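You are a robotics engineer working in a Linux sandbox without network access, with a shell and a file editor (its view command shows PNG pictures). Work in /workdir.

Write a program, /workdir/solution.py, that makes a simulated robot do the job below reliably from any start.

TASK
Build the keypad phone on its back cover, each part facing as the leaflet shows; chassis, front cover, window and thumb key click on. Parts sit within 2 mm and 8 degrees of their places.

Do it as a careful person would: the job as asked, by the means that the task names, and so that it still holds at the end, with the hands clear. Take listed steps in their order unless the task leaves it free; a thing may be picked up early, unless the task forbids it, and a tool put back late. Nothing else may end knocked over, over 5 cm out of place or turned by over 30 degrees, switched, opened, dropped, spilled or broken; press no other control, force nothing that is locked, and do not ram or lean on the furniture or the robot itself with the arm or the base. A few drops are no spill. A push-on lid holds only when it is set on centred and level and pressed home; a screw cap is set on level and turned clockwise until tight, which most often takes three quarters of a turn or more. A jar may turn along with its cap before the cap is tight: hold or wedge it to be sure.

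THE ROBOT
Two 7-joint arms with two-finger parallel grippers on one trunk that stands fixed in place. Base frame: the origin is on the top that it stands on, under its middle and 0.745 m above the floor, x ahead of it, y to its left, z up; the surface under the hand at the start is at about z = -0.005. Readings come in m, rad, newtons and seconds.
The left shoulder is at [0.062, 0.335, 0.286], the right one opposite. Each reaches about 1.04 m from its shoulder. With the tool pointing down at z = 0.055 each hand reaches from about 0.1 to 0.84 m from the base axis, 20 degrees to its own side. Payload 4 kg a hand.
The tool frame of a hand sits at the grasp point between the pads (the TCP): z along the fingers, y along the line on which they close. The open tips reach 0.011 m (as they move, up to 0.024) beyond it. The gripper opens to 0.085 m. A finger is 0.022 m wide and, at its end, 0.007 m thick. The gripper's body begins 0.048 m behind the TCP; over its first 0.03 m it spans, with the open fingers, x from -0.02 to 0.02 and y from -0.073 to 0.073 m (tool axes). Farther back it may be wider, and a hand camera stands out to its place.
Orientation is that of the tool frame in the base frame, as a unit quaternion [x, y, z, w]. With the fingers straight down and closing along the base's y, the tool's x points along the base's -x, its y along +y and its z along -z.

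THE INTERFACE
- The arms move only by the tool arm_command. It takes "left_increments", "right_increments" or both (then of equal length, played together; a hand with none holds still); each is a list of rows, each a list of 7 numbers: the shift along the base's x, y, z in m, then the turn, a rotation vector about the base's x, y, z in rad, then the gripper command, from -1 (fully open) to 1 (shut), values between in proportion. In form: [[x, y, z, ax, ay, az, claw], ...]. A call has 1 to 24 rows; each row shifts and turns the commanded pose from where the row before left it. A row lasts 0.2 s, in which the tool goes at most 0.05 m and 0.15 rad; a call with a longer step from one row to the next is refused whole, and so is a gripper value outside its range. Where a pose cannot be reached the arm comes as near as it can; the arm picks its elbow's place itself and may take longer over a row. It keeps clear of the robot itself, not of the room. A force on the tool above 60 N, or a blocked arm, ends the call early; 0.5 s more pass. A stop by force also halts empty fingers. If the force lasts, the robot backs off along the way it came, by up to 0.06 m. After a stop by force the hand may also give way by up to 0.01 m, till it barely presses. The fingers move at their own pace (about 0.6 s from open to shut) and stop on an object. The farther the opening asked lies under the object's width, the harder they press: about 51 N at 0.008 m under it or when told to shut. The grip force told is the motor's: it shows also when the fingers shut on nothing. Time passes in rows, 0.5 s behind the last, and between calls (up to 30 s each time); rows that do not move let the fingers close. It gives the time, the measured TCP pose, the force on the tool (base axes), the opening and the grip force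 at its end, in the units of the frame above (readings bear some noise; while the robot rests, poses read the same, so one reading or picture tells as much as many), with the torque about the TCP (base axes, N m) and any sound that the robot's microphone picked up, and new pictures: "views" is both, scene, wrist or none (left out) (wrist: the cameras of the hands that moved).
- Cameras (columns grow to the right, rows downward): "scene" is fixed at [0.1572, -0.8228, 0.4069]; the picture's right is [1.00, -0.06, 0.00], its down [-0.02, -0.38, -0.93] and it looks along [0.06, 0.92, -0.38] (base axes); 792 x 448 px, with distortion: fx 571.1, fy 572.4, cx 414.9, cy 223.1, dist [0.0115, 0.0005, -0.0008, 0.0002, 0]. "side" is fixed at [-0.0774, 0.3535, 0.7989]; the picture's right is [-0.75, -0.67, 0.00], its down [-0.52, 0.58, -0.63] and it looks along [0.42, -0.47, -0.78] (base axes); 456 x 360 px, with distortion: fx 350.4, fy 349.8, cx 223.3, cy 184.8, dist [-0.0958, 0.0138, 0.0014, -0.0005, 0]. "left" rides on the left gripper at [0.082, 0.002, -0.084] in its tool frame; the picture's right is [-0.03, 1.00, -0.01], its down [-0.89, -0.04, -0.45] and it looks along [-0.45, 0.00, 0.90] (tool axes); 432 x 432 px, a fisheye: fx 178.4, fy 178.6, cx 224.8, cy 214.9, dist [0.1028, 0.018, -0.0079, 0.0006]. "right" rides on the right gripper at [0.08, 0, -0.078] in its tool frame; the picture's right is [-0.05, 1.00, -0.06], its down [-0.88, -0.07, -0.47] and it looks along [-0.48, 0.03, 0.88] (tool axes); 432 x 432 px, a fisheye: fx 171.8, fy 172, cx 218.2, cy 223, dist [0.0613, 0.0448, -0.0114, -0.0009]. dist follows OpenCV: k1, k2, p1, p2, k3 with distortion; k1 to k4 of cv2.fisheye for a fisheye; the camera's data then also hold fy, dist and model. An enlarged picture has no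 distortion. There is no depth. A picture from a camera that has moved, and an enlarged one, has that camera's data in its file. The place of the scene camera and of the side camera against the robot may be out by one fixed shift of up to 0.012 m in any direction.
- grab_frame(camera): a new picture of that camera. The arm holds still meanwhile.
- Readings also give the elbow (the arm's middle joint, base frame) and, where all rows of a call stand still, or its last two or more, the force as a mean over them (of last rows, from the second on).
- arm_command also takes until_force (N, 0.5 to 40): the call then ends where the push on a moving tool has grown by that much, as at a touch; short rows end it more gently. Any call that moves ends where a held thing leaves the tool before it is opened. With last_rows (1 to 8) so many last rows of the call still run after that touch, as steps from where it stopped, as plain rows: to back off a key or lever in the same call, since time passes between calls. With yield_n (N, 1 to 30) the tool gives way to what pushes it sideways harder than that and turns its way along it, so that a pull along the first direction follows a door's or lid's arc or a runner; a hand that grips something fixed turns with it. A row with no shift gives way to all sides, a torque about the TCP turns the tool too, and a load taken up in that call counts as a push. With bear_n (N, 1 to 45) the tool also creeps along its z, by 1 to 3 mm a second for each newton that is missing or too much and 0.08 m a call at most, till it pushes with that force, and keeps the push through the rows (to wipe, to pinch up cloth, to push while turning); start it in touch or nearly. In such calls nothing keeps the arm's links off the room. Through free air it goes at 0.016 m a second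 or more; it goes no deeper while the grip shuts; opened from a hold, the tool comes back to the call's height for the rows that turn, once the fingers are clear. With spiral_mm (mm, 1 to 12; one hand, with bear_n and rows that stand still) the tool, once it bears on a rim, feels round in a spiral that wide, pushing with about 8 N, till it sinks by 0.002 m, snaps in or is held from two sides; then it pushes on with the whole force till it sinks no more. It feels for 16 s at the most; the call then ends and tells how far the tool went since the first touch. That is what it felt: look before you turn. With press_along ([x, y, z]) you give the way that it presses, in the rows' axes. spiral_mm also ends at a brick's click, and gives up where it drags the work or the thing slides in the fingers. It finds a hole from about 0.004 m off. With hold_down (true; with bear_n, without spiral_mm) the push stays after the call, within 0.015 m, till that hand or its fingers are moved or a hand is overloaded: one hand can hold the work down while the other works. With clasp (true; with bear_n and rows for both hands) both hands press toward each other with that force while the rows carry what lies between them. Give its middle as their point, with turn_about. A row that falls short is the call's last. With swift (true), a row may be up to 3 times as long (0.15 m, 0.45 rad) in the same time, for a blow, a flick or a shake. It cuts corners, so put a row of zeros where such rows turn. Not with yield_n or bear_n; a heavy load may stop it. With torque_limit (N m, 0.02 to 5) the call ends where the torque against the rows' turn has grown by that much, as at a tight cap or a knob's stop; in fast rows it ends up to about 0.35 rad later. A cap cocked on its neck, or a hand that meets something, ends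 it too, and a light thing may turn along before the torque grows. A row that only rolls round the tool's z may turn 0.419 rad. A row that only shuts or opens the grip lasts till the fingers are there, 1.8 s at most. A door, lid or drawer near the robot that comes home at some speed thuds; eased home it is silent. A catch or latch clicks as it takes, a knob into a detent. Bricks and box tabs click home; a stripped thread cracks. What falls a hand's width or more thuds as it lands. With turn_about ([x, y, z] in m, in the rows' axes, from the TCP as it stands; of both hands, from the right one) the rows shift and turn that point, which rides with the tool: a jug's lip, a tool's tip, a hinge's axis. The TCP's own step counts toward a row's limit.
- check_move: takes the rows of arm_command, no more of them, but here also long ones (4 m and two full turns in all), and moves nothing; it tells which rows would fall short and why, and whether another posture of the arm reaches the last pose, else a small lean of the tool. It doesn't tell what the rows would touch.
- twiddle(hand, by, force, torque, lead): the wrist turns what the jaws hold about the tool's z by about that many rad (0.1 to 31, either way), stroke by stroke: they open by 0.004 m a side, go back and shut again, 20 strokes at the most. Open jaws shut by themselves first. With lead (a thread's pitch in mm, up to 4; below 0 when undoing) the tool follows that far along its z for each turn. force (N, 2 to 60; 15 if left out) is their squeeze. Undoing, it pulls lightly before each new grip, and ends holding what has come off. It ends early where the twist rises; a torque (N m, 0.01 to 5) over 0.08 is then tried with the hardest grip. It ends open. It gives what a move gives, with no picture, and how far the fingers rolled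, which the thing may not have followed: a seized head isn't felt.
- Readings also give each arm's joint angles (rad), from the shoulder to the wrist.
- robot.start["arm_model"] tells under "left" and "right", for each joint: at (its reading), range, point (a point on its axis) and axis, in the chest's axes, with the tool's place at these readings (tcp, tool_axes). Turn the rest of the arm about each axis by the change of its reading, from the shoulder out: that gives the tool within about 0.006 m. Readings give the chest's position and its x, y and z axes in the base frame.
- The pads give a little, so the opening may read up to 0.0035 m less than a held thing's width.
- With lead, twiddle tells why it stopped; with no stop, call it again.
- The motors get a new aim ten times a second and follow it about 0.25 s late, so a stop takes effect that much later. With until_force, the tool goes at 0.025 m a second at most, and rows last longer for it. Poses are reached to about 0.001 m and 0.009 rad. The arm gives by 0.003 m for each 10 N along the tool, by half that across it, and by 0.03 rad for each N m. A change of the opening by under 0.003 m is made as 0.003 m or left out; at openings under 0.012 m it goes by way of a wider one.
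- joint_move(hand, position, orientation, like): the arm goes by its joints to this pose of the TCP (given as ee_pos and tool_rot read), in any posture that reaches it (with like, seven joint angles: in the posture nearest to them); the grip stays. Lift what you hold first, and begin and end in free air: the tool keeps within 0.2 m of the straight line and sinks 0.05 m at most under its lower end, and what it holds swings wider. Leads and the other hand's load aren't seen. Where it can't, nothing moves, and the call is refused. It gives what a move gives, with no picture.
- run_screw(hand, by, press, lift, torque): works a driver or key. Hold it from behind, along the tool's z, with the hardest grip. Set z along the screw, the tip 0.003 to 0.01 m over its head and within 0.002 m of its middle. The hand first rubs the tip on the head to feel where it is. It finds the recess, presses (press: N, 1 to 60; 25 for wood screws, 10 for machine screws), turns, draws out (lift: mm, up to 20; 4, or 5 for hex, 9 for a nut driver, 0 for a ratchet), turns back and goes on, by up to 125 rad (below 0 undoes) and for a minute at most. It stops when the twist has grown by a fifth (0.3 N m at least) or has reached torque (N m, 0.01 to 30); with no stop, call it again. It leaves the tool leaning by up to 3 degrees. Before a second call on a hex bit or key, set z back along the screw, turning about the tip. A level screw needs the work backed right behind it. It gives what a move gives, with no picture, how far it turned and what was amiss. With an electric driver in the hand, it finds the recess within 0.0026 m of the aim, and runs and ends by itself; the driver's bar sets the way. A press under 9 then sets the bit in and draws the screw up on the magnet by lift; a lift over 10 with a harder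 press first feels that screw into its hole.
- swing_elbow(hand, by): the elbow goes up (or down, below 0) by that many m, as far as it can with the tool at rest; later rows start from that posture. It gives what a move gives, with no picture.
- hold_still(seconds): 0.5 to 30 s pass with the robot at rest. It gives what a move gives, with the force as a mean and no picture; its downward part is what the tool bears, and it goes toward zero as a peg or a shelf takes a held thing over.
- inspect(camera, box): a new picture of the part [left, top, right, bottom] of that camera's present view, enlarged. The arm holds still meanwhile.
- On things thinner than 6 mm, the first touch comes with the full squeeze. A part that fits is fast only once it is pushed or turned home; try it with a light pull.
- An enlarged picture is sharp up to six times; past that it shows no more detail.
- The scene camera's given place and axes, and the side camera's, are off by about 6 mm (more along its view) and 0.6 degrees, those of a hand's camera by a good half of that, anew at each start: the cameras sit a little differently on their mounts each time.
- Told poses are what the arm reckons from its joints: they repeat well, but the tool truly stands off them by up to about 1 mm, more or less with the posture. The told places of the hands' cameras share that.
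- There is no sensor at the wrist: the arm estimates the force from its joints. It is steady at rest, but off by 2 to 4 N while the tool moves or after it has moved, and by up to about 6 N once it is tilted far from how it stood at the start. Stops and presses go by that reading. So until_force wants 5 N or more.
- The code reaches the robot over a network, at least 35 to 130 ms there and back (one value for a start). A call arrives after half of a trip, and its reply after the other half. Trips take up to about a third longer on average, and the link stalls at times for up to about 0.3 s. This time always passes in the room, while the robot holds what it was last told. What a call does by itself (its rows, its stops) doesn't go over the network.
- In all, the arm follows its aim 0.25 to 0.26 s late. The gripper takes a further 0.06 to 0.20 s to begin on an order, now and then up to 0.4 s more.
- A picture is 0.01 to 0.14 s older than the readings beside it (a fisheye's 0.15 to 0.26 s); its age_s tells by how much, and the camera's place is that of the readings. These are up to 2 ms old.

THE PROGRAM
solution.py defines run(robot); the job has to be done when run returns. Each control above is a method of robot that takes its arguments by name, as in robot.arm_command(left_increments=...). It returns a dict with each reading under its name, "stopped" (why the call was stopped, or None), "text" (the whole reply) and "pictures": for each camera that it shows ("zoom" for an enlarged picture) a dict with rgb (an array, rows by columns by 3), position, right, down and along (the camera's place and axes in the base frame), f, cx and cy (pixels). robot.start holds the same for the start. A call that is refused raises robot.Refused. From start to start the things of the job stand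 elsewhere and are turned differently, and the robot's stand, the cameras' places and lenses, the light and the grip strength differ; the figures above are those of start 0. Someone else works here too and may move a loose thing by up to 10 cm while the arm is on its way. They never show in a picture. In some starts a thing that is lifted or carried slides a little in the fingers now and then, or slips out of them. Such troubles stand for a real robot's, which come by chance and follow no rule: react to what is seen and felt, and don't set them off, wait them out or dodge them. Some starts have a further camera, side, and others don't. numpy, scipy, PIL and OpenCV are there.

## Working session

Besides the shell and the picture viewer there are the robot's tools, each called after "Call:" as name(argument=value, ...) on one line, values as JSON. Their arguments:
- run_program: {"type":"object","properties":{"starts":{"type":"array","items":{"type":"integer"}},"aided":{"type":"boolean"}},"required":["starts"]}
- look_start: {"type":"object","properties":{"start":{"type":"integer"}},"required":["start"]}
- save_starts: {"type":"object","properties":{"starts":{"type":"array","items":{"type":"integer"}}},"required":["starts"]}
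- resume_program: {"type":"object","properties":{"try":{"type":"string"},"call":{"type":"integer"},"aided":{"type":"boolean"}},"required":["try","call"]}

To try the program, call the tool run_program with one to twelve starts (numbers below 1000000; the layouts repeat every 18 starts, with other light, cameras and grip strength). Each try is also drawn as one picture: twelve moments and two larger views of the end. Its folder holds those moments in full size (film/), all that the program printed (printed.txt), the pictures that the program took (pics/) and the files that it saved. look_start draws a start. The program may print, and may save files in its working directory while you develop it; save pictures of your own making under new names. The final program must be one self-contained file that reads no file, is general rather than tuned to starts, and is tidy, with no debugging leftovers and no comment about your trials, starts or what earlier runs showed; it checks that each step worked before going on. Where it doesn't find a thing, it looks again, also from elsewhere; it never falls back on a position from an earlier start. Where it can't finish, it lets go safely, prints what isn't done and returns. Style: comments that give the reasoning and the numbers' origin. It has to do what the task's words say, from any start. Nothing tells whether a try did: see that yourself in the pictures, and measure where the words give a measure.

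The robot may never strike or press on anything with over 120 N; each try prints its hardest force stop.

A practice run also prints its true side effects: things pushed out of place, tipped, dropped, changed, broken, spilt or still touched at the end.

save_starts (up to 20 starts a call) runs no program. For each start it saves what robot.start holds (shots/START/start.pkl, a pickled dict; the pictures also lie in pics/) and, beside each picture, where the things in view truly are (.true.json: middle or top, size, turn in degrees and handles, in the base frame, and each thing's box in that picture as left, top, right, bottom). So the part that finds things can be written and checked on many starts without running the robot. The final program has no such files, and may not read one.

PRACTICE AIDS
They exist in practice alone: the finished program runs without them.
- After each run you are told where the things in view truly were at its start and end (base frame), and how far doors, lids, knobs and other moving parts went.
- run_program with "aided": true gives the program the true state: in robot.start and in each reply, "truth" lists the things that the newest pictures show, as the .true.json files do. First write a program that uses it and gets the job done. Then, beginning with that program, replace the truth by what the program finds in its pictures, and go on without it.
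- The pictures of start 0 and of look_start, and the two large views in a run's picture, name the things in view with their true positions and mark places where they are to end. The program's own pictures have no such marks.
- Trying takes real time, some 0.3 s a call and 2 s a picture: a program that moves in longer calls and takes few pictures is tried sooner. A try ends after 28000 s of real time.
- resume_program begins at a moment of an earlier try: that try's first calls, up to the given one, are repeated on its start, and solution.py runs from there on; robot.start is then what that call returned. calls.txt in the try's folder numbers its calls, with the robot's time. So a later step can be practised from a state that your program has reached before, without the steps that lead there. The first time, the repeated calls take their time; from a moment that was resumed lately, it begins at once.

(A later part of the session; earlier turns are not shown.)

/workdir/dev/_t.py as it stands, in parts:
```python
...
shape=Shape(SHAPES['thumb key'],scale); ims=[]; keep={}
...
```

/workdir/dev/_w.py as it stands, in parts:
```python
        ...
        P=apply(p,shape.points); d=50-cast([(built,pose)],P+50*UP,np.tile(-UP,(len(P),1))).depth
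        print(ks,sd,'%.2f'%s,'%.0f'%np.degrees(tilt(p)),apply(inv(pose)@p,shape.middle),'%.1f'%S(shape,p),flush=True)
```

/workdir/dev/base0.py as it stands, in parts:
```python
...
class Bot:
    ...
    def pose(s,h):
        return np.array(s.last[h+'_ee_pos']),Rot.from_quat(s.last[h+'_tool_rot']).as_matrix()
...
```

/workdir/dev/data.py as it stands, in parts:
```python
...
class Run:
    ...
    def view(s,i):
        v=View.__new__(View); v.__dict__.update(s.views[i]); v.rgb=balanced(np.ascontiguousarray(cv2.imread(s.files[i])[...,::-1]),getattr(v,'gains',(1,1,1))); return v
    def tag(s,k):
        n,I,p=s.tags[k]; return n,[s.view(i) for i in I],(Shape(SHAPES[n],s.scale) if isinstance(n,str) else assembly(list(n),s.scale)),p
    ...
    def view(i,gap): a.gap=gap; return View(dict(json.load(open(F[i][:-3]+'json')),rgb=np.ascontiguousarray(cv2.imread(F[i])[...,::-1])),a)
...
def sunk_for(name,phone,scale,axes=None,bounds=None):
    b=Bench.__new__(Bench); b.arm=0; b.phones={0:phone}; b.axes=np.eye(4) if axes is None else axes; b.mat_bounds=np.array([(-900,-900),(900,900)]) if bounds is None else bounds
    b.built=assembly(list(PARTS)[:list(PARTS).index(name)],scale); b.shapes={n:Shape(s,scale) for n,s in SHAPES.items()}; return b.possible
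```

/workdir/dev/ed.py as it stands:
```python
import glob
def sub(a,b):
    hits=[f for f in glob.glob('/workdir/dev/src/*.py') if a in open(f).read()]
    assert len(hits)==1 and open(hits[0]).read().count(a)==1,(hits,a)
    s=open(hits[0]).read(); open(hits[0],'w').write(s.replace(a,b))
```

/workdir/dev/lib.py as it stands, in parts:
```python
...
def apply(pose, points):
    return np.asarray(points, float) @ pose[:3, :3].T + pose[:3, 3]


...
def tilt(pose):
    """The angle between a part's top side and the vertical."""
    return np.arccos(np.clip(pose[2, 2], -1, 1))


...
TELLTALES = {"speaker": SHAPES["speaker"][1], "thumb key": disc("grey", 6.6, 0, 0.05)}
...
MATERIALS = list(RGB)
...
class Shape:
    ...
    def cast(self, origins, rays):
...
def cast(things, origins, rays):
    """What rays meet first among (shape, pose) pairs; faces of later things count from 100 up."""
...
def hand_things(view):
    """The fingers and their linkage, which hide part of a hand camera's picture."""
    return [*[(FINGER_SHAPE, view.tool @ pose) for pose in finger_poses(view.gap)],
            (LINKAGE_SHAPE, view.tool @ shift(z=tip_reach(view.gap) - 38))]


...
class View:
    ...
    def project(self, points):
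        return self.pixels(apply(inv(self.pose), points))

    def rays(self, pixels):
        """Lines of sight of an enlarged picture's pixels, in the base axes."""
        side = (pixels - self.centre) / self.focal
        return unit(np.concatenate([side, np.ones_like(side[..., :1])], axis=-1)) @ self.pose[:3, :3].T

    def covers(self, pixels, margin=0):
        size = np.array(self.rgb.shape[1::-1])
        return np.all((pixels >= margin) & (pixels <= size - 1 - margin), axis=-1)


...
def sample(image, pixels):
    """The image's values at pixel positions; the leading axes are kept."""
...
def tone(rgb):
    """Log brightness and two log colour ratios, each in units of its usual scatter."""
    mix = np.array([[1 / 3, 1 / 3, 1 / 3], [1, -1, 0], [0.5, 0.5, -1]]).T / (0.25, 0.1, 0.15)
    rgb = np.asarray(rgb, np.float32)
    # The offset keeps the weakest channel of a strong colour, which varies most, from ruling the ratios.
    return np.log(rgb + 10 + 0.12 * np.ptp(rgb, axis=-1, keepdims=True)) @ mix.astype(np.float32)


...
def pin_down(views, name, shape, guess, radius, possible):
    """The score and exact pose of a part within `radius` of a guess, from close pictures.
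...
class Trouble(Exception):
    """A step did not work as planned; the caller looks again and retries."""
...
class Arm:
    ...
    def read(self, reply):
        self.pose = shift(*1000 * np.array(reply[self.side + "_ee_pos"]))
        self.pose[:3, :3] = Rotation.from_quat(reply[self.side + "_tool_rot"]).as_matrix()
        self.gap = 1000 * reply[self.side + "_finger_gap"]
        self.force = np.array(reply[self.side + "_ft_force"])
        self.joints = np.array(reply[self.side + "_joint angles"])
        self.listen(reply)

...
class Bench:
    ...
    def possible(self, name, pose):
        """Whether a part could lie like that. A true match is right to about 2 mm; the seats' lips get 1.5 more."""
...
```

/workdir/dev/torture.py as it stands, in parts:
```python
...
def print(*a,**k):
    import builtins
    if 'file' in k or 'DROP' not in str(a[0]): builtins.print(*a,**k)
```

```bash
cd /workdir; cat > dev/_e.py <<'EOF'
from ed import sub
sub('''def likeness(view, shape, pose, others=()):
    """From 0 to 1: how far the picture shows the shape's colours where its top faces should be."""
    pixels = view.project(apply(pose, shape.points))
    pixels = np.stack(np.meshgrid(*np.linspace(pixels.min(0), pixels.max(0), 60).T), axis=-1).reshape(-1, 2)
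    hits = cast([(shape, pose), *others, *hand_things(view)], view.pose[:3, 3], view.rays(pixels))
    colours = sample(view.rgb, pixels)
    shown = view.covers(pixels) & (hits.face >= 0) & (hits.face < 99) & ~hits.upright
    masks = {m: shown & (hits.material == m) for m in np.unique(hits.material[shown]) if MATERIALS[m] != "clear"}
''','''def top_colours(view, shape, pose, others=()):
    """The picture's colours where a shape's top faces should be, and the materials that belong there."""
    pixels = view.project(apply(pose, shape.points))
    pixels = np.stack(np.meshgrid(*np.linspace(pixels.min(0), pixels.max(0), 60).T), axis=-1).reshape(-1, 2)
    hits = cast([(shape, pose), *others, *hand_things(view)], view.pose[:3, 3], view.rays(pixels))
    shown = view.covers(pixels) & (hits.face >= 0) & (hits.face < 99) & ~hits.upright
    return sample(view.rgb, pixels)[shown], hits.material[shown]


def glints(view, shape, pose):
    """A polished rim mirrors lamp and mat, so its brightness spans 2.5 units or more; a matt block's under 1."""
    colours, _ = top_colours(view, shape, pose)
    return len(colours) > 0 and np.ptp(np.percentile(tone(colours)[:, 0], (15, 85))) > 1.9


def likeness(view, shape, pose, others=()):
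    """From 0 to 1: how far the picture shows the shape's colours where its top faces should be."""
    colours, materials = top_colours(view, shape, pose, others)
    masks = {m: materials == m for m in np.unique(materials) if MATERIALS[m] != "clear"}
''')
sub('''        return score * (1 if possible(name, pose) else 0.3), pose
''','''        matt = name == "thumb key" and on_side(pose) and not any(glints(view, shape, pose) for view in views)
        return score * (1 if possible(name, pose) and not matt else 0.3), pose
''')
sub('''def wrap(angle,''','''def on_side(pose):
    return abs(pose[2, 2]) < 0.7


def wrap(angle,''')
sub('''    if shape.round and abs(pose[2, 2]) < 0.7 and expected:''','''    if shape.round and on_side(pose) and expected:''')
sub('''    on_side = abs(pose[2, 2]) < 0.7 and shape.small
    if not on_side and name not in TELLTALES:''','''    tumbled = on_side(pose) and shape.small
    if not tumbled and name not in TELLTALES:''')
sub('''    if on_side:
        ways =''','''    if tumbled:
        ways =''')
sub('''(under if on_side else 0.25)''','''(under if tumbled else 0.25)''')
sub('''        on_side = shape.small and abs(pose[2, 2]) < 0.5      # then it is its top and underside that stand upright
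        hits = hits._replace(face=hits.face + 100 * k, upright=hits.upright ^ on_side)''','''        tumbled = shape.small and on_side(pose)      # then it is its top and underside that stand upright
        hits = hits._replace(face=hits.face + 100 * k, upright=hits.upright ^ tumbled)''')
sub('''if name == "thumb key" and abs(pose[2, 2]) < 0.7:''','''if name == "thumb key" and on_side(pose):''')
sub('''if abs(pose[2, 2]) < 0.7 and shape.small:''','''if on_side(pose) and shape.small:''')
sub('''        reply = self.robot.joint_move(hand=self.side, position=(pose[:3, 3] / 1000).tolist(),
                                      orientation=Rotation.from_matrix(pose[:3, :3]).as_quat().tolist(), like=joints)
        self.read(reply)
''','''        position, orientation = (pose[:3, 3] / 1000).tolist(), Rotation.from_matrix(pose[:3, :3]).as_quat().tolist()
        for _ in range(6):      # out of a twisted posture, the same request does not find its way every time
            with contextlib.suppress(self.robot.Refused):
                reply = self.robot.joint_move(hand=self.side, position=position, orientation=orientation, like=joints)
                break
        else:
            raise Trouble(f"the {self.side} arm finds no way out of its posture")
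        self.read(reply)
''')
EOF
dev/py dev/_e.py; cat dev/src/*.py > dev/lib.py; grep -n "on_side\|abs(pose\[2, 2\])" dev/lib.py | cut -c1-130; sed -i "s/,'%.1f'%S(shape,p)//" dev/_t.py; dev/py dev/_t.py | tail -4; cat > dev/_v2.py <<'EOF'
from data import *
for r,ks in (('060_start115',(86,92,95,102,120,145)),('060_start106',(95,)),('060_start117',(91,94)),('059_start45',(95,98)),('059_start1064',(103,110))):
  R=Run(r); S=sunk_for('thumb key',list(R.phones.values())[0],R.scale,R.axes,R.mat_bounds)
  for k in ks:
    n,V,sh,p=R.tag(k); s,q=pin_down(V,n,sh,p,sh.radius+25,S); print(r,k,'%.2f'%s,apply(q,sh.middle).round(),round(np.degrees(tilt(q))))
EOF
dev/py dev/_v2.py; python3 dev/final.py /tmp/final.py; wc -l /tmp/final.py
```

```text
72:def on_side(pose):
73:    return abs(pose[2, 2]) < 0.7
314:        tumbled = shape.small and on_side(pose)      # then it is its top and underside that stand upright
741:        matt = name == "thumb key" and on_side(pose) and not any(glints(view, shape, pose) for view in views)
781:    if shape.round and on_side(pose) and expected:      # a disc on its rim mirrors the mat and shows few edges
802:    tumbled = on_side(pose) and shape.small
1280:        if name == "thumb key" and on_side(pose):      # the keypad's keys and the stops look like its rim
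1527:        if on_side(pose) and shape.small:
(679, 682) 0.45 [299.6 101.3   6.7  99.7  17.3  23.6] 100.17993034999868 [0.95, 0.95] [300.4   99.63   6.35]
 telltale 0.00 0.00
(1118, 1121) 0.46 [299.8 100.9   5.8  97.2  26.6  15.9] 100.30303341358993 [0.95, 0.93] [300.59  99.27   5.41]
 telltale 0.00 0.00
060_start115 86 0.38 [ 440. -179.    2.] 0
060_start115 92 0.14 [ 268. -220.    2.] 42
060_start115 95 0.26 [ 400. -104.    3.] 99
060_start115 102 0.12 [ 265. -207.    7.] 75
060_start115 120 0.14 [ 264. -215.   14.] 75
060_start115 145 0.14 [ 266. -208.    1.] 82
060_start106 95 0.39 [308.  81.   5.] 81
060_start117 91 0.47 [321.  -8.   9.] 80
060_start117 94 0.50 [321.  -8.   9.] 80
059_start45 95 0.47 [290. -21.   8.] 90
059_start45 98 0.31 [310. -41.   8.] 90
059_start1064 103 0.13 [ 189. -222.   13.] 75
059_start1064 110 0.47 [ 329. -247.    5.] 90
once ['run']
undefined set()
attr never read set()
1954 lines
1954 /tmp/final.py
```

```bash
cd /workdir; cat > dev/_e.py <<'EOF'
from ed import sub
sub('''        return score > 0.25
''','''        return score > 0.28
''')
EOF
dev/py dev/_e.py; cat dev/src/*.py > dev/lib.py; python3 dev/final.py solution.py; cp solution.py dev/final_061.py; rm -rf dev/src_061; cp -r dev/src dev/src_061; grep -n "#DEV\|note(\|tag(\|open(\|pickle" solution.py; awk 'length>120' solution.py | wc -l
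```

```text
once ['run']
undefined set()
attr never read set()
1954 lines
0
```

Call:
run_program(starts=[1080,1081,1082,1083,1084,1085,1086,1087,1088])

```text
start 1080: the program ran to its end; ended at 849 s after 639 calls; force stops 0; side effects: none; picture: runs/061_start1080/film.png
truly, at the start (base frame, m): phone battery middle [0.357, 0.039, 0.01], turned -106.0 degrees; loudspeaker middle [0.342, 0.109, 0.009], turned -95.0 degrees; camera module middle [0.346, 0.167, 0.009], turned -94.0 degrees; buzzer motor middle [0.29, -0.174, 0.002], turned -114.0 degrees; earpiece middle [0.304, -0.143, 0.002], turned -92.0 degrees; main board middle [0.205, -0.177, 0.008], turned -84.0 degrees; screen module middle [0.159, -0.251, 0.008], turned -90.0 degrees; keypad middle [0.257, -0.247, 0.011], turned -81.0 degrees; chassis middle [0.23, 0.051, 0.006], turned -109.0 degrees; front cover middle [0.248, 0.179, 0.004], turned -137.0 degrees; screen window middle [0.159, -0.323, 0.007], turned -104.0 degrees; thumb key middle [0.261, -0.306, 0.001], turned -5.0 degrees; keypad phone leaflet middle [0.482, -0.152, 0.12], turned -94.0 degrees; back cover middle [0.24, -0.067, 0.002], turned -94.0 degrees; green round plug middle [0.281, 0.373, 0.0], turned 176.0 degrees
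truly, at the end (base frame, m): phone battery middle [0.215, -0.066, 0.004], turned -94.0 degrees; loudspeaker middle [0.261, -0.068, 0.004], turned -100.0 degrees; camera module middle [0.286, -0.07, 0.004], turned -94.0 degrees; buzzer motor middle [0.289, -0.058, 0.014], turned 152.0 degrees; earpiece middle [0.287, -0.08, 0.014], turned -94.0 degrees; main board middle [0.232, -0.067, 0.014], turned -94.0 degrees; screen module middle [0.256, -0.069, 0.016], turned -94.0 degrees; keypad middle [0.207, -0.065, 0.019], turned -94.0 degrees; chassis middle [0.241, -0.067, 0.011], turned -94.0 degrees; front cover middle [0.241, -0.067, 0.017], turned -94.0 degrees; screen window middle [0.256, -0.068, 0.022], turned -93.0 degrees; thumb key middle [0.219, -0.066, 0.023], turned -9.0 degrees
window: stopped in row 13 (left hand): the held thing left the tool; the commanded pose is now the measured one
The phone is built.

start 1081: the program ran to its end; ended at 774 s after 601 calls; force stops 0; side effects: none; picture: runs/061_start1081/film.png
truly, at the start (base frame, m): phone battery middle [0.358, 0.182, 0.008], turned -93.0 degrees; loudspeaker middle [0.342, 0.231, 0.001], turned -89.0 degrees; camera module middle [0.359, 0.309, 0.008], turned -90.0 degrees; buzzer motor middle [0.362, 0.013, 0.0], turned -105.0 degrees; earpiece middle [0.344, -0.135, 0.0], turned -79.0 degrees; main board middle [0.247, -0.048, 0.007], turned -96.0 degrees; screen module middle [0.218, -0.129, 0.006], turned -78.0 degrees; keypad middle [0.29, -0.119, 0.009], turned -90.0 degrees; chassis middle [0.237, 0.315, 0.004], turned 100.0 degrees; front cover middle [0.249, 0.183, 0.003], turned -72.0 degrees; screen window middle [0.216, -0.191, 0.006], turned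 -90.0 degrees; thumb key middle [0.342, -0.167, 0.0], turned -76.0 degrees; keypad phone leaflet middle [0.523, -0.023, 0.117], turned -92.0 degrees; wiring chart middle [0.575, 0.762, 0.214], turned -88.0 degrees; green round plug middle [0.28, 0.512, -0.001], turned -180.0 degrees; back cover middle [0.271, 0.069, 0.001], turned -90.0 degrees
truly, at the end (base frame, m): phone battery middle [0.246, 0.069, 0.003], turned -90.0 degrees; loudspeaker middle [0.291, 0.069, 0.003], turned -120.0 degrees; camera module middle [0.315, 0.069, 0.003], turned -90.0 degrees; buzzer motor middle [0.319, 0.082, 0.012], turned 174.0 degrees; earpiece middle [0.319, 0.06, 0.012], turned -90.0 degrees; main board middle [0.262, 0.069, 0.012], turned -90.0 degrees; screen module middle [0.286, 0.069, 0.015], turned -90.0 degrees; keypad middle [0.237, 0.069, 0.017], turned -90.0 degrees; chassis middle [0.271, 0.069, 0.009], turned -90.0 degrees; front cover middle [0.271, 0.069, 0.015], turned -90.0 degrees; screen window middle [0.286, 0.069, 0.021], turned -90.0 degrees; thumb key middle [0.248, 0.069, 0.022], turned -75.0 degrees
The phone is built.

start 1082: the program ran to its end; ended at 802 s after 592 calls; force stops 0; side effects: none; picture: runs/061_start1082/film.png
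truly, at the start (base frame, m): phone battery middle [0.322, 0.18, 0.003], turned -111.0 degrees; loudspeaker middle [0.379, 0.153, 0.003], turned -97.0 degrees; camera module middle [0.388, 0.23, 0.01], turned -96.0 degrees; buzzer motor middle [0.355, -0.092, 0.009], turned -96.0 degrees; earpiece middle [0.35, -0.145, 0.009], turned -96.0 degrees; main board middle [0.249, -0.093, 0.009], turned -98.0 degrees; screen module middle [0.203, -0.157, 0.008], turned -118.0 degrees; keypad middle [0.289, -0.18, 0.011], turned -93.0 degrees; chassis middle [0.254, 0.319, 0.004], turned 127.0 degrees; front cover middle [0.294, 0.095, 0.005], turned -108.0 degrees; screen window middle [0.211, -0.227, 0.007], turned -101.0 degrees; thumb key middle [0.256, -0.215, 0.002], turned -24.0 degrees; keypad phone leaflet middle [0.521, -0.13, 0.125], turned -95.0 degrees; back cover middle [0.281, 0.013, 0.003], turned -96.0 degrees; green round plug middle [0.338, 0.452, 0.001], turned 174.0 degrees; blue small plug middle [0.283, 0.49, 0.0], turned -157.0 degrees
truly, at the end (base frame, m): phone battery middle [0.257, 0.016, 0.005], turned -96.0 degrees; loudspeaker middle [0.3, 0.011, 0.005], turned -163.0 degrees; camera module middle [0.323, 0.008, 0.005], turned -96.0 degrees; buzzer motor middle [0.327, 0.021, 0.014], turned -12.0 degrees; earpiece middle [0.325, 0.0, 0.014], turned -96.0 degrees; main board middle [0.273, 0.014, 0.014], turned -96.0 degrees; screen module middle [0.295, 0.011, 0.016], turned -96.0 degrees; keypad middle [0.25, 0.016, 0.018], turned -96.0 degrees; chassis middle [0.281, 0.013, 0.011], turned -96.0 degrees; front cover middle [0.281, 0.013, 0.016], turned -96.0 degrees; screen window middle [0.295, 0.012, 0.022], turned -96.0 degrees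; thumb key middle [0.261, 0.015, 0.023], turned -30.0 degrees
The phone is built.

start 1083: the program ran to its end; ended at 893 s after 660 calls; force stops 0; side effects: none; picture: runs/061_start1083/film.png
truly, at the start (base frame, m): phone battery middle [0.329, 0.052, 0.013], turned -92.0 degrees; loudspeaker middle [0.322, 0.14, 0.006], turned -100.0 degrees; camera module middle [0.309, -0.259, 0.013], turned -93.0 degrees; buzzer motor middle [0.314, -0.15, 0.013], turned -93.0 degrees; earpiece middle [0.312, -0.205, 0.013], turned -93.0 degrees; main board middle [0.2, -0.146, 0.012], turned -95.0 degrees; screen module middle [0.166, -0.242, 0.011], turned -92.0 degrees; keypad middle [0.241, -0.231, 0.014], turned -93.0 degrees; chassis middle [0.204, 0.112, 0.009], turned -114.0 degrees; front cover middle [0.205, 0.221, 0.008], turned 41.0 degrees; screen window middle [0.162, -0.306, 0.011], turned -103.0 degrees; thumb key middle [0.331, 0.183, 0.012], turned -93.0 degrees; keypad phone leaflet middle [0.52, -0.02, 0.13], turned -95.0 degrees; back cover middle [0.232, -0.046, 0.006], turned -93.0 degrees
truly, at the end (base frame, m): phone battery middle [0.208, -0.044, 0.008], turned -94.0 degrees; loudspeaker middle [0.252, -0.048, 0.008], turned -44.0 degrees; camera module middle [0.275, -0.05, 0.008], turned -94.0 degrees; buzzer motor middle [0.279, -0.037, 0.018], turned -6.0 degrees; earpiece middle [0.278, -0.059, 0.018], turned -94.0 degrees; main board middle [0.223, -0.046, 0.017], turned -94.0 degrees; screen module middle [0.247, -0.048, 0.02], turned -94.0 degrees; keypad middle [0.2, -0.044, 0.022], turned -94.0 degrees; chassis middle [0.232, -0.046, 0.014], turned -94.0 degrees; front cover middle [0.232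, -0.046, 0.02], turned -94.0 degrees; screen window middle [0.247, -0.047, 0.026], turned -93.0 degrees; thumb key middle [0.211, -0.045, 0.027], turned -97.0 degrees
screen: stopped in row 4 (left hand): the held thing left the tool; the commanded pose is now the measured one
screen: the fingers stand on something
screen: the fingers stand on something
The phone is built.

start 1084: the program ran to its end; ended at 764 s after 604 calls; force stops 0; side effects: none; picture: runs/061_start1084/film.png
truly, at the start (base frame, m): phone battery middle [0.389, 0.164, 0.01], turned -92.0 degrees; loudspeaker middle [0.353, 0.236, 0.003], turned -72.0 degrees; camera module middle [0.37, 0.291, 0.01], turned -84.0 degrees; buzzer motor middle [0.395, -0.058, 0.002], turned -105.0 degrees; earpiece middle [0.393, -0.121, 0.002], turned -100.0 degrees; main board middle [0.287, -0.067, 0.009], turned -76.0 degrees; screen module middle [0.258, -0.157, 0.009], turned -74.0 degrees; keypad middle [0.342, -0.153, 0.011], turned -84.0 degrees; chassis middle [0.24, 0.312, 0.006], turned -104.0 degrees; front cover middle [0.257, 0.176, 0.005], turned 97.0 degrees; screen window middle [0.272, -0.241, 0.008], turned -89.0 degrees; thumb key middle [0.37, -0.214, 0.002], turned 46.0 degrees; keypad phone leaflet middle [0.548, 0.035, 0.121], turned -87.0 degrees; back cover middle [0.304, 0.038, 0.003], turned -84.0 degrees; blue small plug middle [0.229, 0.423, -0.001], turned 162.0 degrees; green round plug middle [0.271, 0.479, 0.0], turned -174.0 degrees
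truly, at the end (base frame, m): phone battery middle [0.278, 0.035, 0.005], turned -84.0 degrees; loudspeaker middle [0.325, 0.039, 0.005], turned -68.0 degrees; camera module middle [0.349, 0.042, 0.005], turned -84.0 degrees; earpiece middle [0.353, 0.033, 0.015], turned -84.0 degrees; main board middle [0.295, 0.036, 0.014], turned -84.0 degrees; screen module middle [0.319, 0.039, 0.017], turned -84.0 degrees; keypad middle [0.27, 0.033, 0.019], turned -84.0 degrees; chassis middle [0.304, 0.038, 0.011], turned -84.0 degrees; front cover middle [0.304, 0.038, 0.017], turned -84.0 degrees; screen window middle [0.319, 0.039, 0.023], turned -83.0 degrees; thumb key middle [0.282, 0.035, 0.024], turned 52.0 degrees
battery: stopped in row 2 (left hand): the held thing left the tool; the commanded pose is now the measured one
The phone is built.

start 1085: the program ran to its end; ended at 787 s after 596 calls; force stops 0; side effects: none; picture: runs/061_start1085/film.png
truly, at the start (base frame, m): phone battery middle [0.356, 0.125, 0.01], turned -92.0 degrees; loudspeaker middle [0.358, 0.195, 0.01], turned -92.0 degrees; camera module middle [0.36, 0.255, 0.01], turned -92.0 degrees; buzzer motor middle [0.302, -0.084, 0.002], turned -95.0 degrees; earpiece middle [0.323, -0.134, 0.002], turned -110.0 degrees; main board middle [0.225, -0.075, 0.009], turned -99.0 degrees; screen module middle [0.187, -0.161, 0.008], turned -95.0 degrees; keypad middle [0.276, -0.164, 0.011], turned -92.0 degrees; chassis middle [0.238, 0.245, 0.006], turned 60.0 degrees; front cover middle [0.252, 0.122, 0.005], turned -69.0 degrees; screen window middle [0.188, -0.227, 0.008], turned -94.0 degrees; thumb key middle [0.322, -0.196, 0.002], turned 14.0 degrees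; keypad phone leaflet middle [0.523, -0.091, 0.124], turned -90.0 degrees; back cover middle [0.264, 0.022, 0.003], turned -92.0 degrees; green round plug middle [0.291, 0.464, 0.001], turned 178.0 degrees
truly, at the end (base frame, m): phone battery middle [0.24, 0.024, 0.005], turned -93.0 degrees; loudspeaker middle [0.284, 0.021, 0.005], turned -82.0 degrees; camera module middle [0.308, 0.02, 0.005], turned -93.0 degrees; buzzer motor middle [0.312, 0.032, 0.014], turned -9.0 degrees; earpiece middle [0.311, 0.01, 0.014], turned -93.0 degrees; main board middle [0.255, 0.023, 0.014], turned -93.0 degrees; screen module middle [0.279, 0.021, 0.016], turned -93.0 degrees; keypad middle [0.231, 0.025, 0.019], turned -93.0 degrees; chassis middle [0.264, 0.022, 0.011], turned -93.0 degrees; front cover middle [0.264, 0.022, 0.017], turned -93.0 degrees; screen window middle [0.279, 0.021, 0.022], turned -93.0 degrees; thumb key middle [0.242, 0.024, 0.023], turned 11.0 degrees
The phone is built.

start 1086: the program ran to its end; ended at 790 s after 608 calls; force stops 0; side effects: none; picture: runs/061_start1086/film.png
truly, at the start (base frame, m): phone battery middle [0.388, 0.146, 0.01], turned -92.0 degrees; loudspeaker middle [0.397, 0.23, 0.002], turned -91.0 degrees; camera module middle [0.392, 0.276, 0.009], turned -92.0 degrees; buzzer motor middle [0.37, -0.051, 0.001], turned -68.0 degrees; earpiece middle [0.369, -0.118, 0.001], turned -122.0 degrees; main board middle [0.264, -0.092, 0.008], turned -98.0 degrees; screen module middle [0.229, -0.166, 0.008], turned -99.0 degrees; keypad middle [0.3, -0.166, 0.011], turned -92.0 degrees; chassis middle [0.279, 0.17, 0.005], turned -91.0 degrees; front cover middle [0.301, 0.249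, 0.004], turned -93.0 degrees; screen window middle [0.23, -0.24, 0.007], turned -107.0 degrees; thumb key middle [0.336, -0.115, 0.001], turned 70.0 degrees; keypad phone leaflet middle [0.581, 0.047, 0.124], turned -90.0 degrees; back cover middle [0.289, 0.031, 0.002], turned -92.0 degrees; green round plug middle [0.32, 0.472, 0.0], turned 178.0 degrees; wiring chart middle [0.604, 0.665, 0.202], turned -95.0 degrees
truly, at the end (base frame, m): phone battery middle [0.263, 0.032, 0.004], turned -93.0 degrees; loudspeaker middle [0.31, 0.03, 0.004], turned -141.0 degrees; camera module middle [0.336, 0.029, 0.004], turned -91.0 degrees; buzzer motor middle [0.34, 0.043, 0.014], turned -91.0 degrees; earpiece middle [0.338, 0.019, 0.014], turned -93.0 degrees; main board middle [0.279, 0.031, 0.014], turned -93.0 degrees; screen module middle [0.305, 0.03, 0.016], turned -93.0 degrees; keypad middle [0.254, 0.033, 0.019], turned -93.0 degrees; chassis middle [0.289, 0.031, 0.011], turned -93.0 degrees; front cover middle [0.289, 0.031, 0.017], turned -93.0 degrees; screen window middle [0.305, 0.03, 0.023], turned -93.0 degrees; thumb key middle [0.266, 0.032, 0.024], turned 67.0 degrees
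buzzer: it has been moved
The phone is built.

start 1087: the program ran to its end; ended at 798 s after 632 calls; force stops 0; side effects: none; picture: runs/061_start1087/film.png
truly, at the start (base frame, m): phone battery middle [0.374, 0.14, 0.01], turned -84.0 degrees; loudspeaker middle [0.336, 0.187, 0.003], turned -86.0 degrees; camera module middle [0.367, 0.201, 0.01], turned -93.0 degrees; buzzer motor middle [0.394, -0.052, 0.009], turned -84.0 degrees; earpiece middle [0.4, -0.103, 0.009], turned -84.0 degrees; main board middle [0.305, -0.063, 0.009], turned -77.0 degrees; screen module middle [0.269, -0.146, 0.008], turned -84.0 degrees; keypad middle [0.34, -0.181, 0.004], turned -89.0 degrees; chassis middle [0.276, 0.105, 0.006], turned -75.0 degrees; front cover middle [0.266, 0.257, 0.005], turned 152.0 degrees; screen window middle [0.283, -0.206, 0.007], turned -81.0 degrees; thumb key middle [0.364, -0.105, 0.002], turned -151.0 degrees; keypad phone leaflet middle [0.542, 0.07, 0.125], turned -85.0 degrees; back cover middle [0.302, 0.033, 0.003], turned -84.0 degrees; green round plug middle [0.266, 0.475, 0.001], turned -174.0 degrees; blue small plug middle [0.195, 0.45, 0.0], turned 167.0 degrees
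truly, at the end (base frame, m): phone battery middle [0.279, 0.031, 0.005], turned -86.0 degrees; loudspeaker middle [0.321, 0.034, 0.005], turned -80.0 degrees; camera module middle [0.343, 0.036, 0.005], turned -85.0 degrees; buzzer motor middle [0.345, 0.048, 0.014], turned -175.0 degrees; earpiece middle [0.347, 0.028, 0.014], turned -84.0 degrees; main board middle [0.294, 0.032, 0.013], turned -85.0 degrees; screen module middle [0.317, 0.033, 0.016], turned -85.0 degrees; keypad middle [0.271, 0.029, 0.018], turned -85.0 degrees; chassis middle [0.302, 0.033, 0.011], turned -85.0 degrees; front cover middle [0.302, 0.033, 0.016], turned -84.0 degrees; screen window middle [0.316, 0.034, 0.021], turned -83.0 degrees; thumb key middle [0.282, 0.03, 0.022], turned -145.0 degrees
keypad: stopped in row 5 (left hand): the held thing left the tool; the commanded pose is now the measured one
front cover: stopped in row 9 (right hand): the held thing left the tool; the commanded pose is now the measured one
The phone is built.

start 1088: the program ran to its end; ended at 895 s after 868 calls; force stops 0; side effects: none; picture: runs/061_start1088/film.png
truly, at the start (base frame, m): phone battery middle [0.447, 0.085, 0.006], turned -88.0 degrees; loudspeaker middle [0.427, 0.162, 0.003], turned -77.0 degrees; camera module middle [0.443, 0.215, 0.006], turned -95.0 degrees; buzzer motor middle [0.397, -0.091, -0.002], turned -87.0 degrees; earpiece middle [0.378, -0.162, -0.002], turned -66.0 degrees; main board middle [0.286, -0.149, 0.005], turned -87.0 degrees; screen module middle [0.254, -0.217, 0.004], turned -95.0 degrees; keypad middle [0.33, -0.223, 0.007], turned -85.0 degrees; chassis middle [0.328, 0.103, 0.002], turned -91.0 degrees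; front cover middle [0.287, 0.233, 0.001], turned -44.0 degrees; screen window middle [0.246, -0.306, 0.004], turned -94.0 degrees; thumb key middle [0.402, -0.259, 0.005], turned -95.0 degrees; keypad phone leaflet middle [0.616, -0.085, 0.122], turned -94.0 degrees; green round plug middle [0.379, 0.412, -0.004], turned 175.0 degrees; blue small plug middle [0.331, 0.395, -0.005], turned -175.0 degrees; yellow round plug middle [0.359, 0.504, -0.004], turned 175.0 degrees
truly, at the end (base frame, m): phone battery middle [0.301, -0.025, 0.001], turned -95.0 degrees; loudspeaker middle [0.35, -0.029, 0.001], turned 133.0 degrees; camera module middle [0.375, -0.031, 0.001], turned -95.0 degrees; buzzer motor middle [0.379, -0.018, 0.011], turned -106.0 degrees; earpiece middle [0.377, -0.041, 0.011], turned -95.0 degrees; main board middle [0.319, -0.027, 0.01], turned -95.0 degrees; screen module middle [0.344, -0.029, 0.013], turned -95.0 degrees; keypad middle [0.293, -0.024, 0.016], turned -95.0 degrees; chassis middle [0.328, -0.027, 0.007], turned -95.0 degrees; front cover middle [0.328, -0.027, 0.014], turned -95.0 degrees; screen window middle [0.344, -0.029, 0.019], turned -95.0 degrees; thumb key middle [0.305, -0.025, 0.02], turned -100.0 degrees
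speaker: the arm does not get to its aim
The phone is built.
```

Call:
run_program(starts=[1089,1090,1091,1092,1093,1094,1095,1096,1097])

```text
start 1089: the program ran to its end; ended at 850 s after 661 calls; force stops 0; side effects: none; picture: runs/062_start1089/film.png
truly, at the start (base frame, m): phone battery middle [0.417, 0.017, 0.013], turned -78.0 degrees; loudspeaker middle [0.362, 0.13, 0.005], turned -66.0 degrees; camera module middle [0.4, 0.143, 0.013], turned -87.0 degrees; buzzer motor middle [0.374, -0.234, 0.005], turned -84.0 degrees; earpiece middle [0.407, -0.207, 0.006], turned -51.0 degrees; main board middle [0.303, -0.214, 0.012], turned -86.0 degrees; screen module middle [0.28, -0.292, 0.011], turned -92.0 degrees; keypad middle [0.359, -0.284, 0.014], turned -87.0 degrees; chassis middle [0.301, 0.06, 0.009], turned -94.0 degrees; front cover middle [0.284, 0.248, 0.003], turned -80.0 degrees; screen window middle [0.273, -0.365, 0.01], turned -90.0 degrees; thumb key middle [0.406, -0.301, 0.004], turned 107.0 degrees; keypad phone leaflet middle [0.57, -0.104, 0.121], turned -85.0 degrees; back cover middle [0.325, -0.1, 0.006], turned -87.0 degrees; green round plug middle [0.311, 0.342, 0.003], turned -177.0 degrees
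truly, at the end (base frame, m): phone battery middle [0.3, -0.102, 0.008], turned -87.0 degrees; loudspeaker middle [0.345, -0.1, 0.007], turned -62.0 degrees; camera module middle [0.369, -0.098, 0.008], turned -86.0 degrees; main board middle [0.316, -0.101, 0.017], turned -87.0 degrees; screen module middle [0.34, -0.1, 0.019], turned -87.0 degrees; keypad middle [0.292, -0.103, 0.022], turned -87.0 degrees; chassis middle [0.325, -0.1, 0.014], turned -87.0 degrees; front cover middle [0.325, -0.101, 0.02], turned -87.0 degrees; screen window middle [0.34, -0.1, 0.025], turned -86.0 degrees; thumb key middle [0.304, -0.102, 0.026], turned 125.0 degrees
The phone is built.

start 1090: the program ran to its end; ended at 798 s after 635 calls; force stops 0; side effects: none; picture: runs/062_start1090/film.png
truly, at the start (base frame, m): phone battery middle [0.325, 0.071, 0.01], turned -98.0 degrees; loudspeaker middle [0.266, 0.12, 0.002], turned -71.0 degrees; camera module middle [0.351, 0.198, 0.009], turned -96.0 degrees; buzzer motor middle [0.32, -0.134, 0.009], turned -95.0 degrees; earpiece middle [0.316, -0.189, 0.009], turned -95.0 degrees; main board middle [0.2, -0.138, 0.009], turned -88.0 degrees; screen module middle [0.314, -0.248, 0.008], turned -79.0 degrees; keypad middle [0.25, -0.258, 0.004], turned -83.0 degrees; chassis middle [0.21, 0.078, 0.006], turned -112.0 degrees; front cover middle [0.234, 0.221, 0.004], turned 47.0 degrees; screen window middle [0.177, -0.275, 0.007], turned -103.0 degrees; thumb key middle [0.164, -0.211, 0.008], turned -93.0 degrees; keypad phone leaflet middle [0.509, -0.134, 0.118], turned -88.0 degrees; back cover middle [0.242, -0.028, 0.003], turned -95.0 degrees
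truly, at the end (base frame, m): phone battery middle [0.217, -0.025, 0.005], turned -95.0 degrees; loudspeaker middle [0.262, -0.03, 0.004], turned -78.0 degrees; camera module middle [0.285, -0.032, 0.005], turned -96.0 degrees; buzzer motor middle [0.289, -0.019, 0.014], turned -14.0 degrees; earpiece middle [0.287, -0.041, 0.014], turned -95.0 degrees; main board middle [0.233, -0.027, 0.014], turned -95.0 degrees; screen module middle [0.256, -0.03, 0.016], turned -95.0 degrees; keypad middle [0.209, -0.025, 0.019], turned -95.0 degrees; chassis middle [0.242, -0.028, 0.011], turned -95.0 degrees; front cover middle [0.242, -0.028, 0.016], turned -95.0 degrees; screen window middle [0.257, -0.029, 0.022], turned -96.0 degrees; thumb key middle [0.22, -0.026, 0.023], turned -98.0 degrees
The phone is built.

start 1091: the program ran to its end; ended at 919 s after 729 calls; force stops 0; side effects: none; picture: runs/062_start1091/film.png
truly, at the start (base frame, m): phone battery middle [0.423, 0.14, 0.007], turned -94.0 degrees; loudspeaker middle [0.423, 0.238, -0.001], turned -82.0 degrees; camera module middle [0.431, 0.275, 0.006], turned -95.0 degrees; buzzer motor middle [0.345, -0.031, -0.002], turned -94.0 degrees; earpiece middle [0.373, -0.058, -0.002], turned -85.0 degrees; main board middle [0.299, -0.08, 0.005], turned -95.0 degrees; screen module middle [0.244, -0.234, 0.005], turned -74.0 degrees; keypad middle [0.317, -0.167, 0.007], turned -82.0 degrees; chassis middle [0.312, 0.156, 0.002], turned -94.0 degrees; front cover middle [0.337, 0.267, 0.001], turned -106.0 degrees; screen window middle [0.24, -0.151, 0.004], turned -103.0 degrees; thumb key middle [0.37, -0.181, -0.002], turned -127.0 degrees; keypad phone leaflet middle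 [0.56, -0.034, 0.122], turned -99.0 degrees; back cover middle [0.318, 0.038, -0.001], turned -95.0 degrees; green round plug middle [0.368, 0.478, -0.003], turned 175.0 degrees; red small plug middle [0.223, 0.453, -0.005], turned -131.0 degrees
truly, at the end (base frame, m): phone battery middle [0.291, 0.04, 0.001], turned -95.0 degrees; loudspeaker middle [0.339, 0.036, 0.001], turned -26.0 degrees; camera module middle [0.364, 0.034, 0.001], turned -95.0 degrees; buzzer motor middle [0.367, 0.047, 0.011], turned 171.0 degrees; earpiece middle [0.365, 0.024, 0.011], turned -95.0 degrees; main board middle [0.308, 0.038, 0.011], turned -95.0 degrees; screen module middle [0.333, 0.036, 0.013], turned -95.0 degrees; keypad middle [0.283, 0.04, 0.016], turned -95.0 degrees; chassis middle [0.318, 0.038, 0.008], turned -95.0 degrees; front cover middle [0.318, 0.038, 0.014], turned -94.0 degrees; screen window middle [0.333, 0.037, 0.019], turned -94.0 degrees; thumb key middle [0.294, 0.039, 0.02], turned -131.0 degrees
back cover: the left arm finds no way to measure the phone
camera: it has slid in the fingers
board: stopped in row 8 (right hand): the held thing left the tool; the commanded pose is now the measured one
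screen: stopped in row 18 (left hand): the held thing left the tool; the commanded pose is now the measured one
The phone is built.

start 1092: the program ran to its end; ended at 959 s after 674 calls; force stops 0; side effects: none; picture: runs/062_start1092/film.png
truly, at the start (base frame, m): phone battery middle [0.173, 0.164, 0.005], turned -44.0 degrees; loudspeaker middle [0.138, 0.197, -0.002], turned -33.0 degrees; camera module middle [0.074, 0.252, 0.005], turned -46.0 degrees; buzzer motor middle [0.272, 0.035, -0.002], turned -60.0 degrees; earpiece middle [0.298, 0.007, -0.002], turned -46.0 degrees; main board middle [0.254, -0.073, 0.004], turned -59.0 degrees; screen module middle [0.277, -0.138, 0.003], turned -43.0 degrees; keypad middle [0.329, -0.102, 0.006], turned -46.0 degrees; chassis middle [0.029, 0.183, 0.001], turned -35.0 degrees; front cover middle [0.1, 0.087, 0.0], turned -52.0 degrees; screen window middle [0.312, -0.212, 0.003], turned -48.0 degrees; thumb key middle [0.368, -0.035, -0.003], turned 70.0 degrees; keypad phone leaflet middle [0.409, 0.177, 0.132], turned -44.0 degrees; back cover middle [0.176, 0.019, -0.002], turned -46.0 degrees
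truly, at the end (base frame, m): phone battery middle [0.158, 0.002, 0.0], turned -46.0 degrees; loudspeaker middle [0.191, 0.034, 0.0], turned 11.0 degrees; camera module middle [0.208, 0.051, 0.0], turned -46.0 degrees; buzzer motor middle [0.201, 0.063, 0.01], turned -145.0 degrees; earpiece middle [0.217, 0.046, 0.01], turned -45.0 degrees; main board middle [0.17, 0.014, 0.009], turned -46.0 degrees; screen module middle [0.187, 0.031, 0.012], turned -46.0 degrees; keypad middle [0.152, -0.003, 0.015], turned -45.0 degrees; chassis middle [0.176, 0.02, 0.007], turned -46.0 degrees; front cover middle [0.176, 0.02, 0.012], turned -45.0 degrees; screen window middle [0.187, 0.03, 0.018], turned -46.0 degrees; thumb key middle [0.161, 0.005, 0.019], turned 115.0 degrees
The phone is built.

start 1093: the program ran to its end; ended at 783 s after 601 calls; force stops 0; side effects: none; picture: runs/062_start1093/film.png
truly, at the start (base frame, m): phone battery middle [0.293, 0.098, 0.011], turned -91.0 degrees; loudspeaker middle [0.175, 0.18, 0.004], turned -67.0 degrees; camera module middle [0.314, 0.233, 0.011], turned -96.0 degrees; buzzer motor middle [0.264, -0.064, 0.003], turned -110.0 degrees; earpiece middle [0.253, -0.181, 0.003], turned -71.0 degrees; main board middle [0.159, -0.105, 0.01], turned -90.0 degrees; screen module middle [0.132, -0.25, 0.01], turned -93.0 degrees; keypad middle [0.209, -0.176, 0.012], turned -103.0 degrees; chassis middle [0.213, 0.309, 0.006], turned 146.0 degrees; front cover middle [0.176, 0.088, 0.006], turned -103.0 degrees; screen window middle [0.14, -0.177, 0.009], turned -88.0 degrees; thumb key middle [0.257, -0.252, 0.003], turned 4.0 degrees; keypad phone leaflet middle [0.476, 0.02, 0.119],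 turned -90.0 degrees; back cover middle [0.203, 0.005, 0.004], turned -96.0 degrees
truly, at the end (base frame, m): phone battery middle [0.178, 0.008, 0.006], turned -96.0 degrees; loudspeaker middle [0.223, 0.003, 0.006], turned -73.0 degrees; camera module middle [0.247, 0.0, 0.006], turned -96.0 degrees; buzzer motor middle [0.251, 0.013, 0.016], turned -27.0 degrees; earpiece middle [0.249, -0.009, 0.016], turned -96.0 degrees; main board middle [0.194, 0.006, 0.015], turned -96.0 degrees; screen module middle [0.218, 0.003, 0.018], turned -96.0 degrees; keypad middle [0.17, 0.008, 0.02], turned -96.0 degrees; chassis middle [0.203, 0.005, 0.012], turned -96.0 degrees; front cover middle [0.203, 0.005, 0.018], turned -96.0 degrees; screen window middle [0.218, 0.004, 0.024], turned -96.0 degrees; thumb key middle [0.182, 0.007, 0.025], turned -2.0 degrees
The phone is built.

start 1094: the program ran to its end; ended at 807 s after 622 calls; force stops 0; side effects: none; picture: runs/062_start1094/film.png
truly, at the start (base frame, m): phone battery middle [0.364, 0.088, 0.014], turned -95.0 degrees; loudspeaker middle [0.366, 0.174, 0.007], turned -82.0 degrees; camera module middle [0.366, 0.206, 0.014], turned -89.0 degrees; buzzer motor middle [0.372, -0.126, 0.014], turned -89.0 degrees; earpiece middle [0.373, -0.181, 0.014], turned -89.0 degrees; main board middle [0.256, -0.14, 0.013], turned -79.0 degrees; screen module middle [0.24, -0.22, 0.013], turned -101.0 degrees; keypad middle [0.308, -0.192, 0.014], turned -94.0 degrees; chassis middle [0.237, 0.228, 0.011], turned 83.0 degrees; front cover middle [0.281, 0.112, 0.009], turned 178.0 degrees; screen window middle [0.248, -0.281, 0.012], turned -91.0 degrees; thumb key middle [0.3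, -0.271, 0.006], turned -87.0 degrees; keypad phone leaflet middle [0.533, 0.047, 0.13], turned -87.0 degrees; back cover middle [0.283, -0.028, 0.008], turned -89.0 degrees; green round plug middle [0.288, 0.415, 0.005], turned -179.0 degrees; blue small plug middle [0.242, 0.398, 0.004], turned -131.0 degrees
truly, at the end (base frame, m): phone battery middle [0.258, -0.029, 0.009], turned -90.0 degrees; loudspeaker middle [0.303, -0.028, 0.009], turned -36.0 degrees; camera module middle [0.327, -0.028, 0.009], turned -90.0 degrees; buzzer motor middle [0.33, -0.015, 0.019], turned -179.0 degrees; earpiece middle [0.329, -0.037, 0.019], turned -89.0 degrees; main board middle [0.274, -0.029, 0.018], turned -89.0 degrees; screen module middle [0.298, -0.029, 0.021], turned -89.0 degrees; keypad middle [0.25, -0.028, 0.023], turned -90.0 degrees; chassis middle [0.283, -0.028, 0.015], turned -89.0 degrees; front cover middle [0.283, -0.028, 0.021], turned -89.0 degrees; screen window middle [0.298, -0.028, 0.027], turned -90.0 degrees; thumb key middle [0.262, -0.028, 0.028], turned -85.0 degrees
The phone is built.

start 1095: the program ran to its end; ended at 813 s after 607 calls; force stops 0; side effects: none; picture: runs/062_start1095/film.png
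truly, at the start (base frame, m): phone battery middle [0.32, 0.138, 0.014], turned -86.0 degrees; loudspeaker middle [0.279, 0.205, 0.007], turned -85.0 degrees; camera module middle [0.33, 0.263, 0.014], turned -93.0 degrees; buzzer motor middle [0.313, -0.069, 0.014], turned -93.0 degrees; earpiece middle [0.31, -0.123, 0.014], turned -93.0 degrees; main board middle [0.198, -0.081, 0.013], turned -75.0 degrees; screen module middle [0.167, -0.148, 0.013], turned -84.0 degrees; keypad middle [0.252, -0.152, 0.015], turned -109.0 degrees; chassis middle [0.202, 0.279, 0.01], turned 84.0 degrees; front cover middle [0.213, 0.148, 0.009], turned 70.0 degrees; screen window middle [0.165, -0.215, 0.012], turned -103.0 degrees; thumb key middle [0.304, -0.21, 0.006], turned -26.0 degrees; keypad phone leaflet middle [0.516, 0.018, 0.126], turned -96.0 degrees; green round plug middle [0.266, 0.477, 0.005], turned 177.0 degrees; back cover middle [0.231, 0.035, 0.007], turned -93.0 degrees; blue small plug middle [0.222, 0.496, 0.004], turned 148.0 degrees
truly, at the end (base frame, m): phone battery middle [0.206, 0.036, 0.009], turned -93.0 degrees; loudspeaker middle [0.25, 0.034, 0.009], turned -83.0 degrees; camera module middle [0.274, 0.032, 0.009], turned -93.0 degrees; buzzer motor middle [0.277, 0.045, 0.019], turned 172.0 degrees; earpiece middle [0.276, 0.023, 0.019], turned -93.0 degrees; main board middle [0.221, 0.035, 0.018], turned -92.0 degrees; screen module middle [0.245, 0.034, 0.021], turned -92.0 degrees; keypad middle [0.198, 0.036, 0.023], turned -93.0 degrees; chassis middle [0.23, 0.035, 0.015], turned -93.0 degrees; front cover middle [0.23, 0.035, 0.021], turned -93.0 degrees; screen window middle [0.245, 0.034, 0.026], turned -93.0 degrees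; thumb key middle [0.209, 0.035, 0.027], turned -29.0 degrees
chassis: it has been moved
The phone is built.

start 1096: the program ran to its end; ended at 800 s after 614 calls; force stops 0; side effects: none; picture: runs/062_start1096/film.png
truly, at the start (base frame, m): phone battery middle [0.407, 0.091, 0.009], turned -80.0 degrees; loudspeaker middle [0.362, 0.209, 0.002], turned -100.0 degrees; camera module middle [0.412, 0.211, 0.009], turned -97.0 degrees; buzzer motor middle [0.372, -0.116, 0.008], turned -97.0 degrees; earpiece middle [0.365, -0.169, 0.008], turned -97.0 degrees; main board middle [0.233, -0.116, 0.008], turned -80.0 degrees; screen module middle [0.215, -0.186, 0.007], turned -94.0 degrees; keypad middle [0.293, -0.174, 0.009], turned -97.0 degrees; chassis middle [0.287, 0.293, 0.004], turned 139.0 degrees; front cover middle [0.292, 0.087, 0.004], turned 68.0 degrees; screen window middle [0.22, -0.254, 0.007], turned -103.0 degrees; thumb key middle [0.334, -0.242, 0.001], turned -150.0 degrees; keypad phone leaflet middle [0.554, 0.009, 0.136], turned -96.0 degrees; back cover middle [0.298, -0.008, 0.002], turned -97.0 degrees
truly, at the end (base frame, m): phone battery middle [0.274, -0.006, 0.004], turned -97.0 degrees; loudspeaker middle [0.317, -0.011, 0.004], turned -107.0 degrees; camera module middle [0.341, -0.013, 0.004], turned -97.0 degrees; main board middle [0.29, -0.008, 0.013], turned -97.0 degrees; screen module middle [0.313, -0.011, 0.015], turned -97.0 degrees; keypad middle [0.266, -0.005, 0.018], turned -97.0 degrees; chassis middle [0.298, -0.008, 0.01], turned -97.0 degrees; front cover middle [0.298, -0.008, 0.016], turned -97.0 degrees; screen window middle [0.313, -0.01, 0.021], turned -97.0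 degrees; thumb key middle [0.277, -0.006, 0.022], turned -158.0 degrees
The phone is built.

start 1097: the program ran to its end; ended at 835 s after 625 calls; force stops 0; side effects: none; picture: runs/062_start1097/film.png
truly, at the start (base frame, m): phone battery middle [0.354, 0.13, 0.01], turned -86.0 degrees; loudspeaker middle [0.337, 0.181, 0.003], turned -91.0 degrees; camera module middle [0.331, -0.118, 0.01], turned -94.0 degrees; buzzer motor middle [0.354, 0.253, 0.01], turned -94.0 degrees; earpiece middle [0.334, -0.066, 0.01], turned -82.0 degrees; main board middle [0.233, -0.059, 0.009], turned -83.0 degrees; screen module middle [0.195, -0.13, 0.009], turned -92.0 degrees; keypad middle [0.323, -0.16, 0.01], turned -89.0 degrees; chassis middle [0.24, 0.298, 0.006], turned -57.0 degrees; front cover middle [0.258, 0.15, 0.005], turned 132.0 degrees; screen window middle [0.194, -0.203, 0.008], turned -96.0 degrees; thumb key middle [0.273, -0.221, 0.002], turned 103.0 degrees; keypad phone leaflet middle [0.535, 0.007, 0.125], turned -92.0 degrees; wiring chart middle [0.605, 0.709, 0.218], turned -95.0 degrees; back cover middle [0.256, 0.035, 0.004], turned -94.0 degrees; green round plug middle [0.295, 0.476, 0.002], turned 176.0 degrees
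truly, at the end (base frame, m): phone battery middle [0.232, 0.036, 0.005], turned -92.0 degrees; loudspeaker middle [0.275, 0.034, 0.005], turned -122.0 degrees; camera module middle [0.298, 0.033, 0.005], turned -91.0 degrees; buzzer motor middle [0.301, 0.046, 0.014], turned 172.0 degrees; earpiece middle [0.3, 0.025, 0.014], turned -92.0 degrees; main board middle [0.248, 0.035, 0.014], turned -92.0 degrees; screen module middle [0.27, 0.035, 0.016], turned -92.0 degrees; keypad middle [0.225, 0.036, 0.019], turned -92.0 degrees; chassis middle [0.256, 0.035, 0.011], turned -92.0 degrees; front cover middle [0.256, 0.035, 0.017], turned -92.0 degrees; screen window middle [0.27, 0.034, 0.022], turned -91.0 degrees; thumb key middle [0.236, 0.036, 0.023], turned 100.0 degrees
The phone is built.
```

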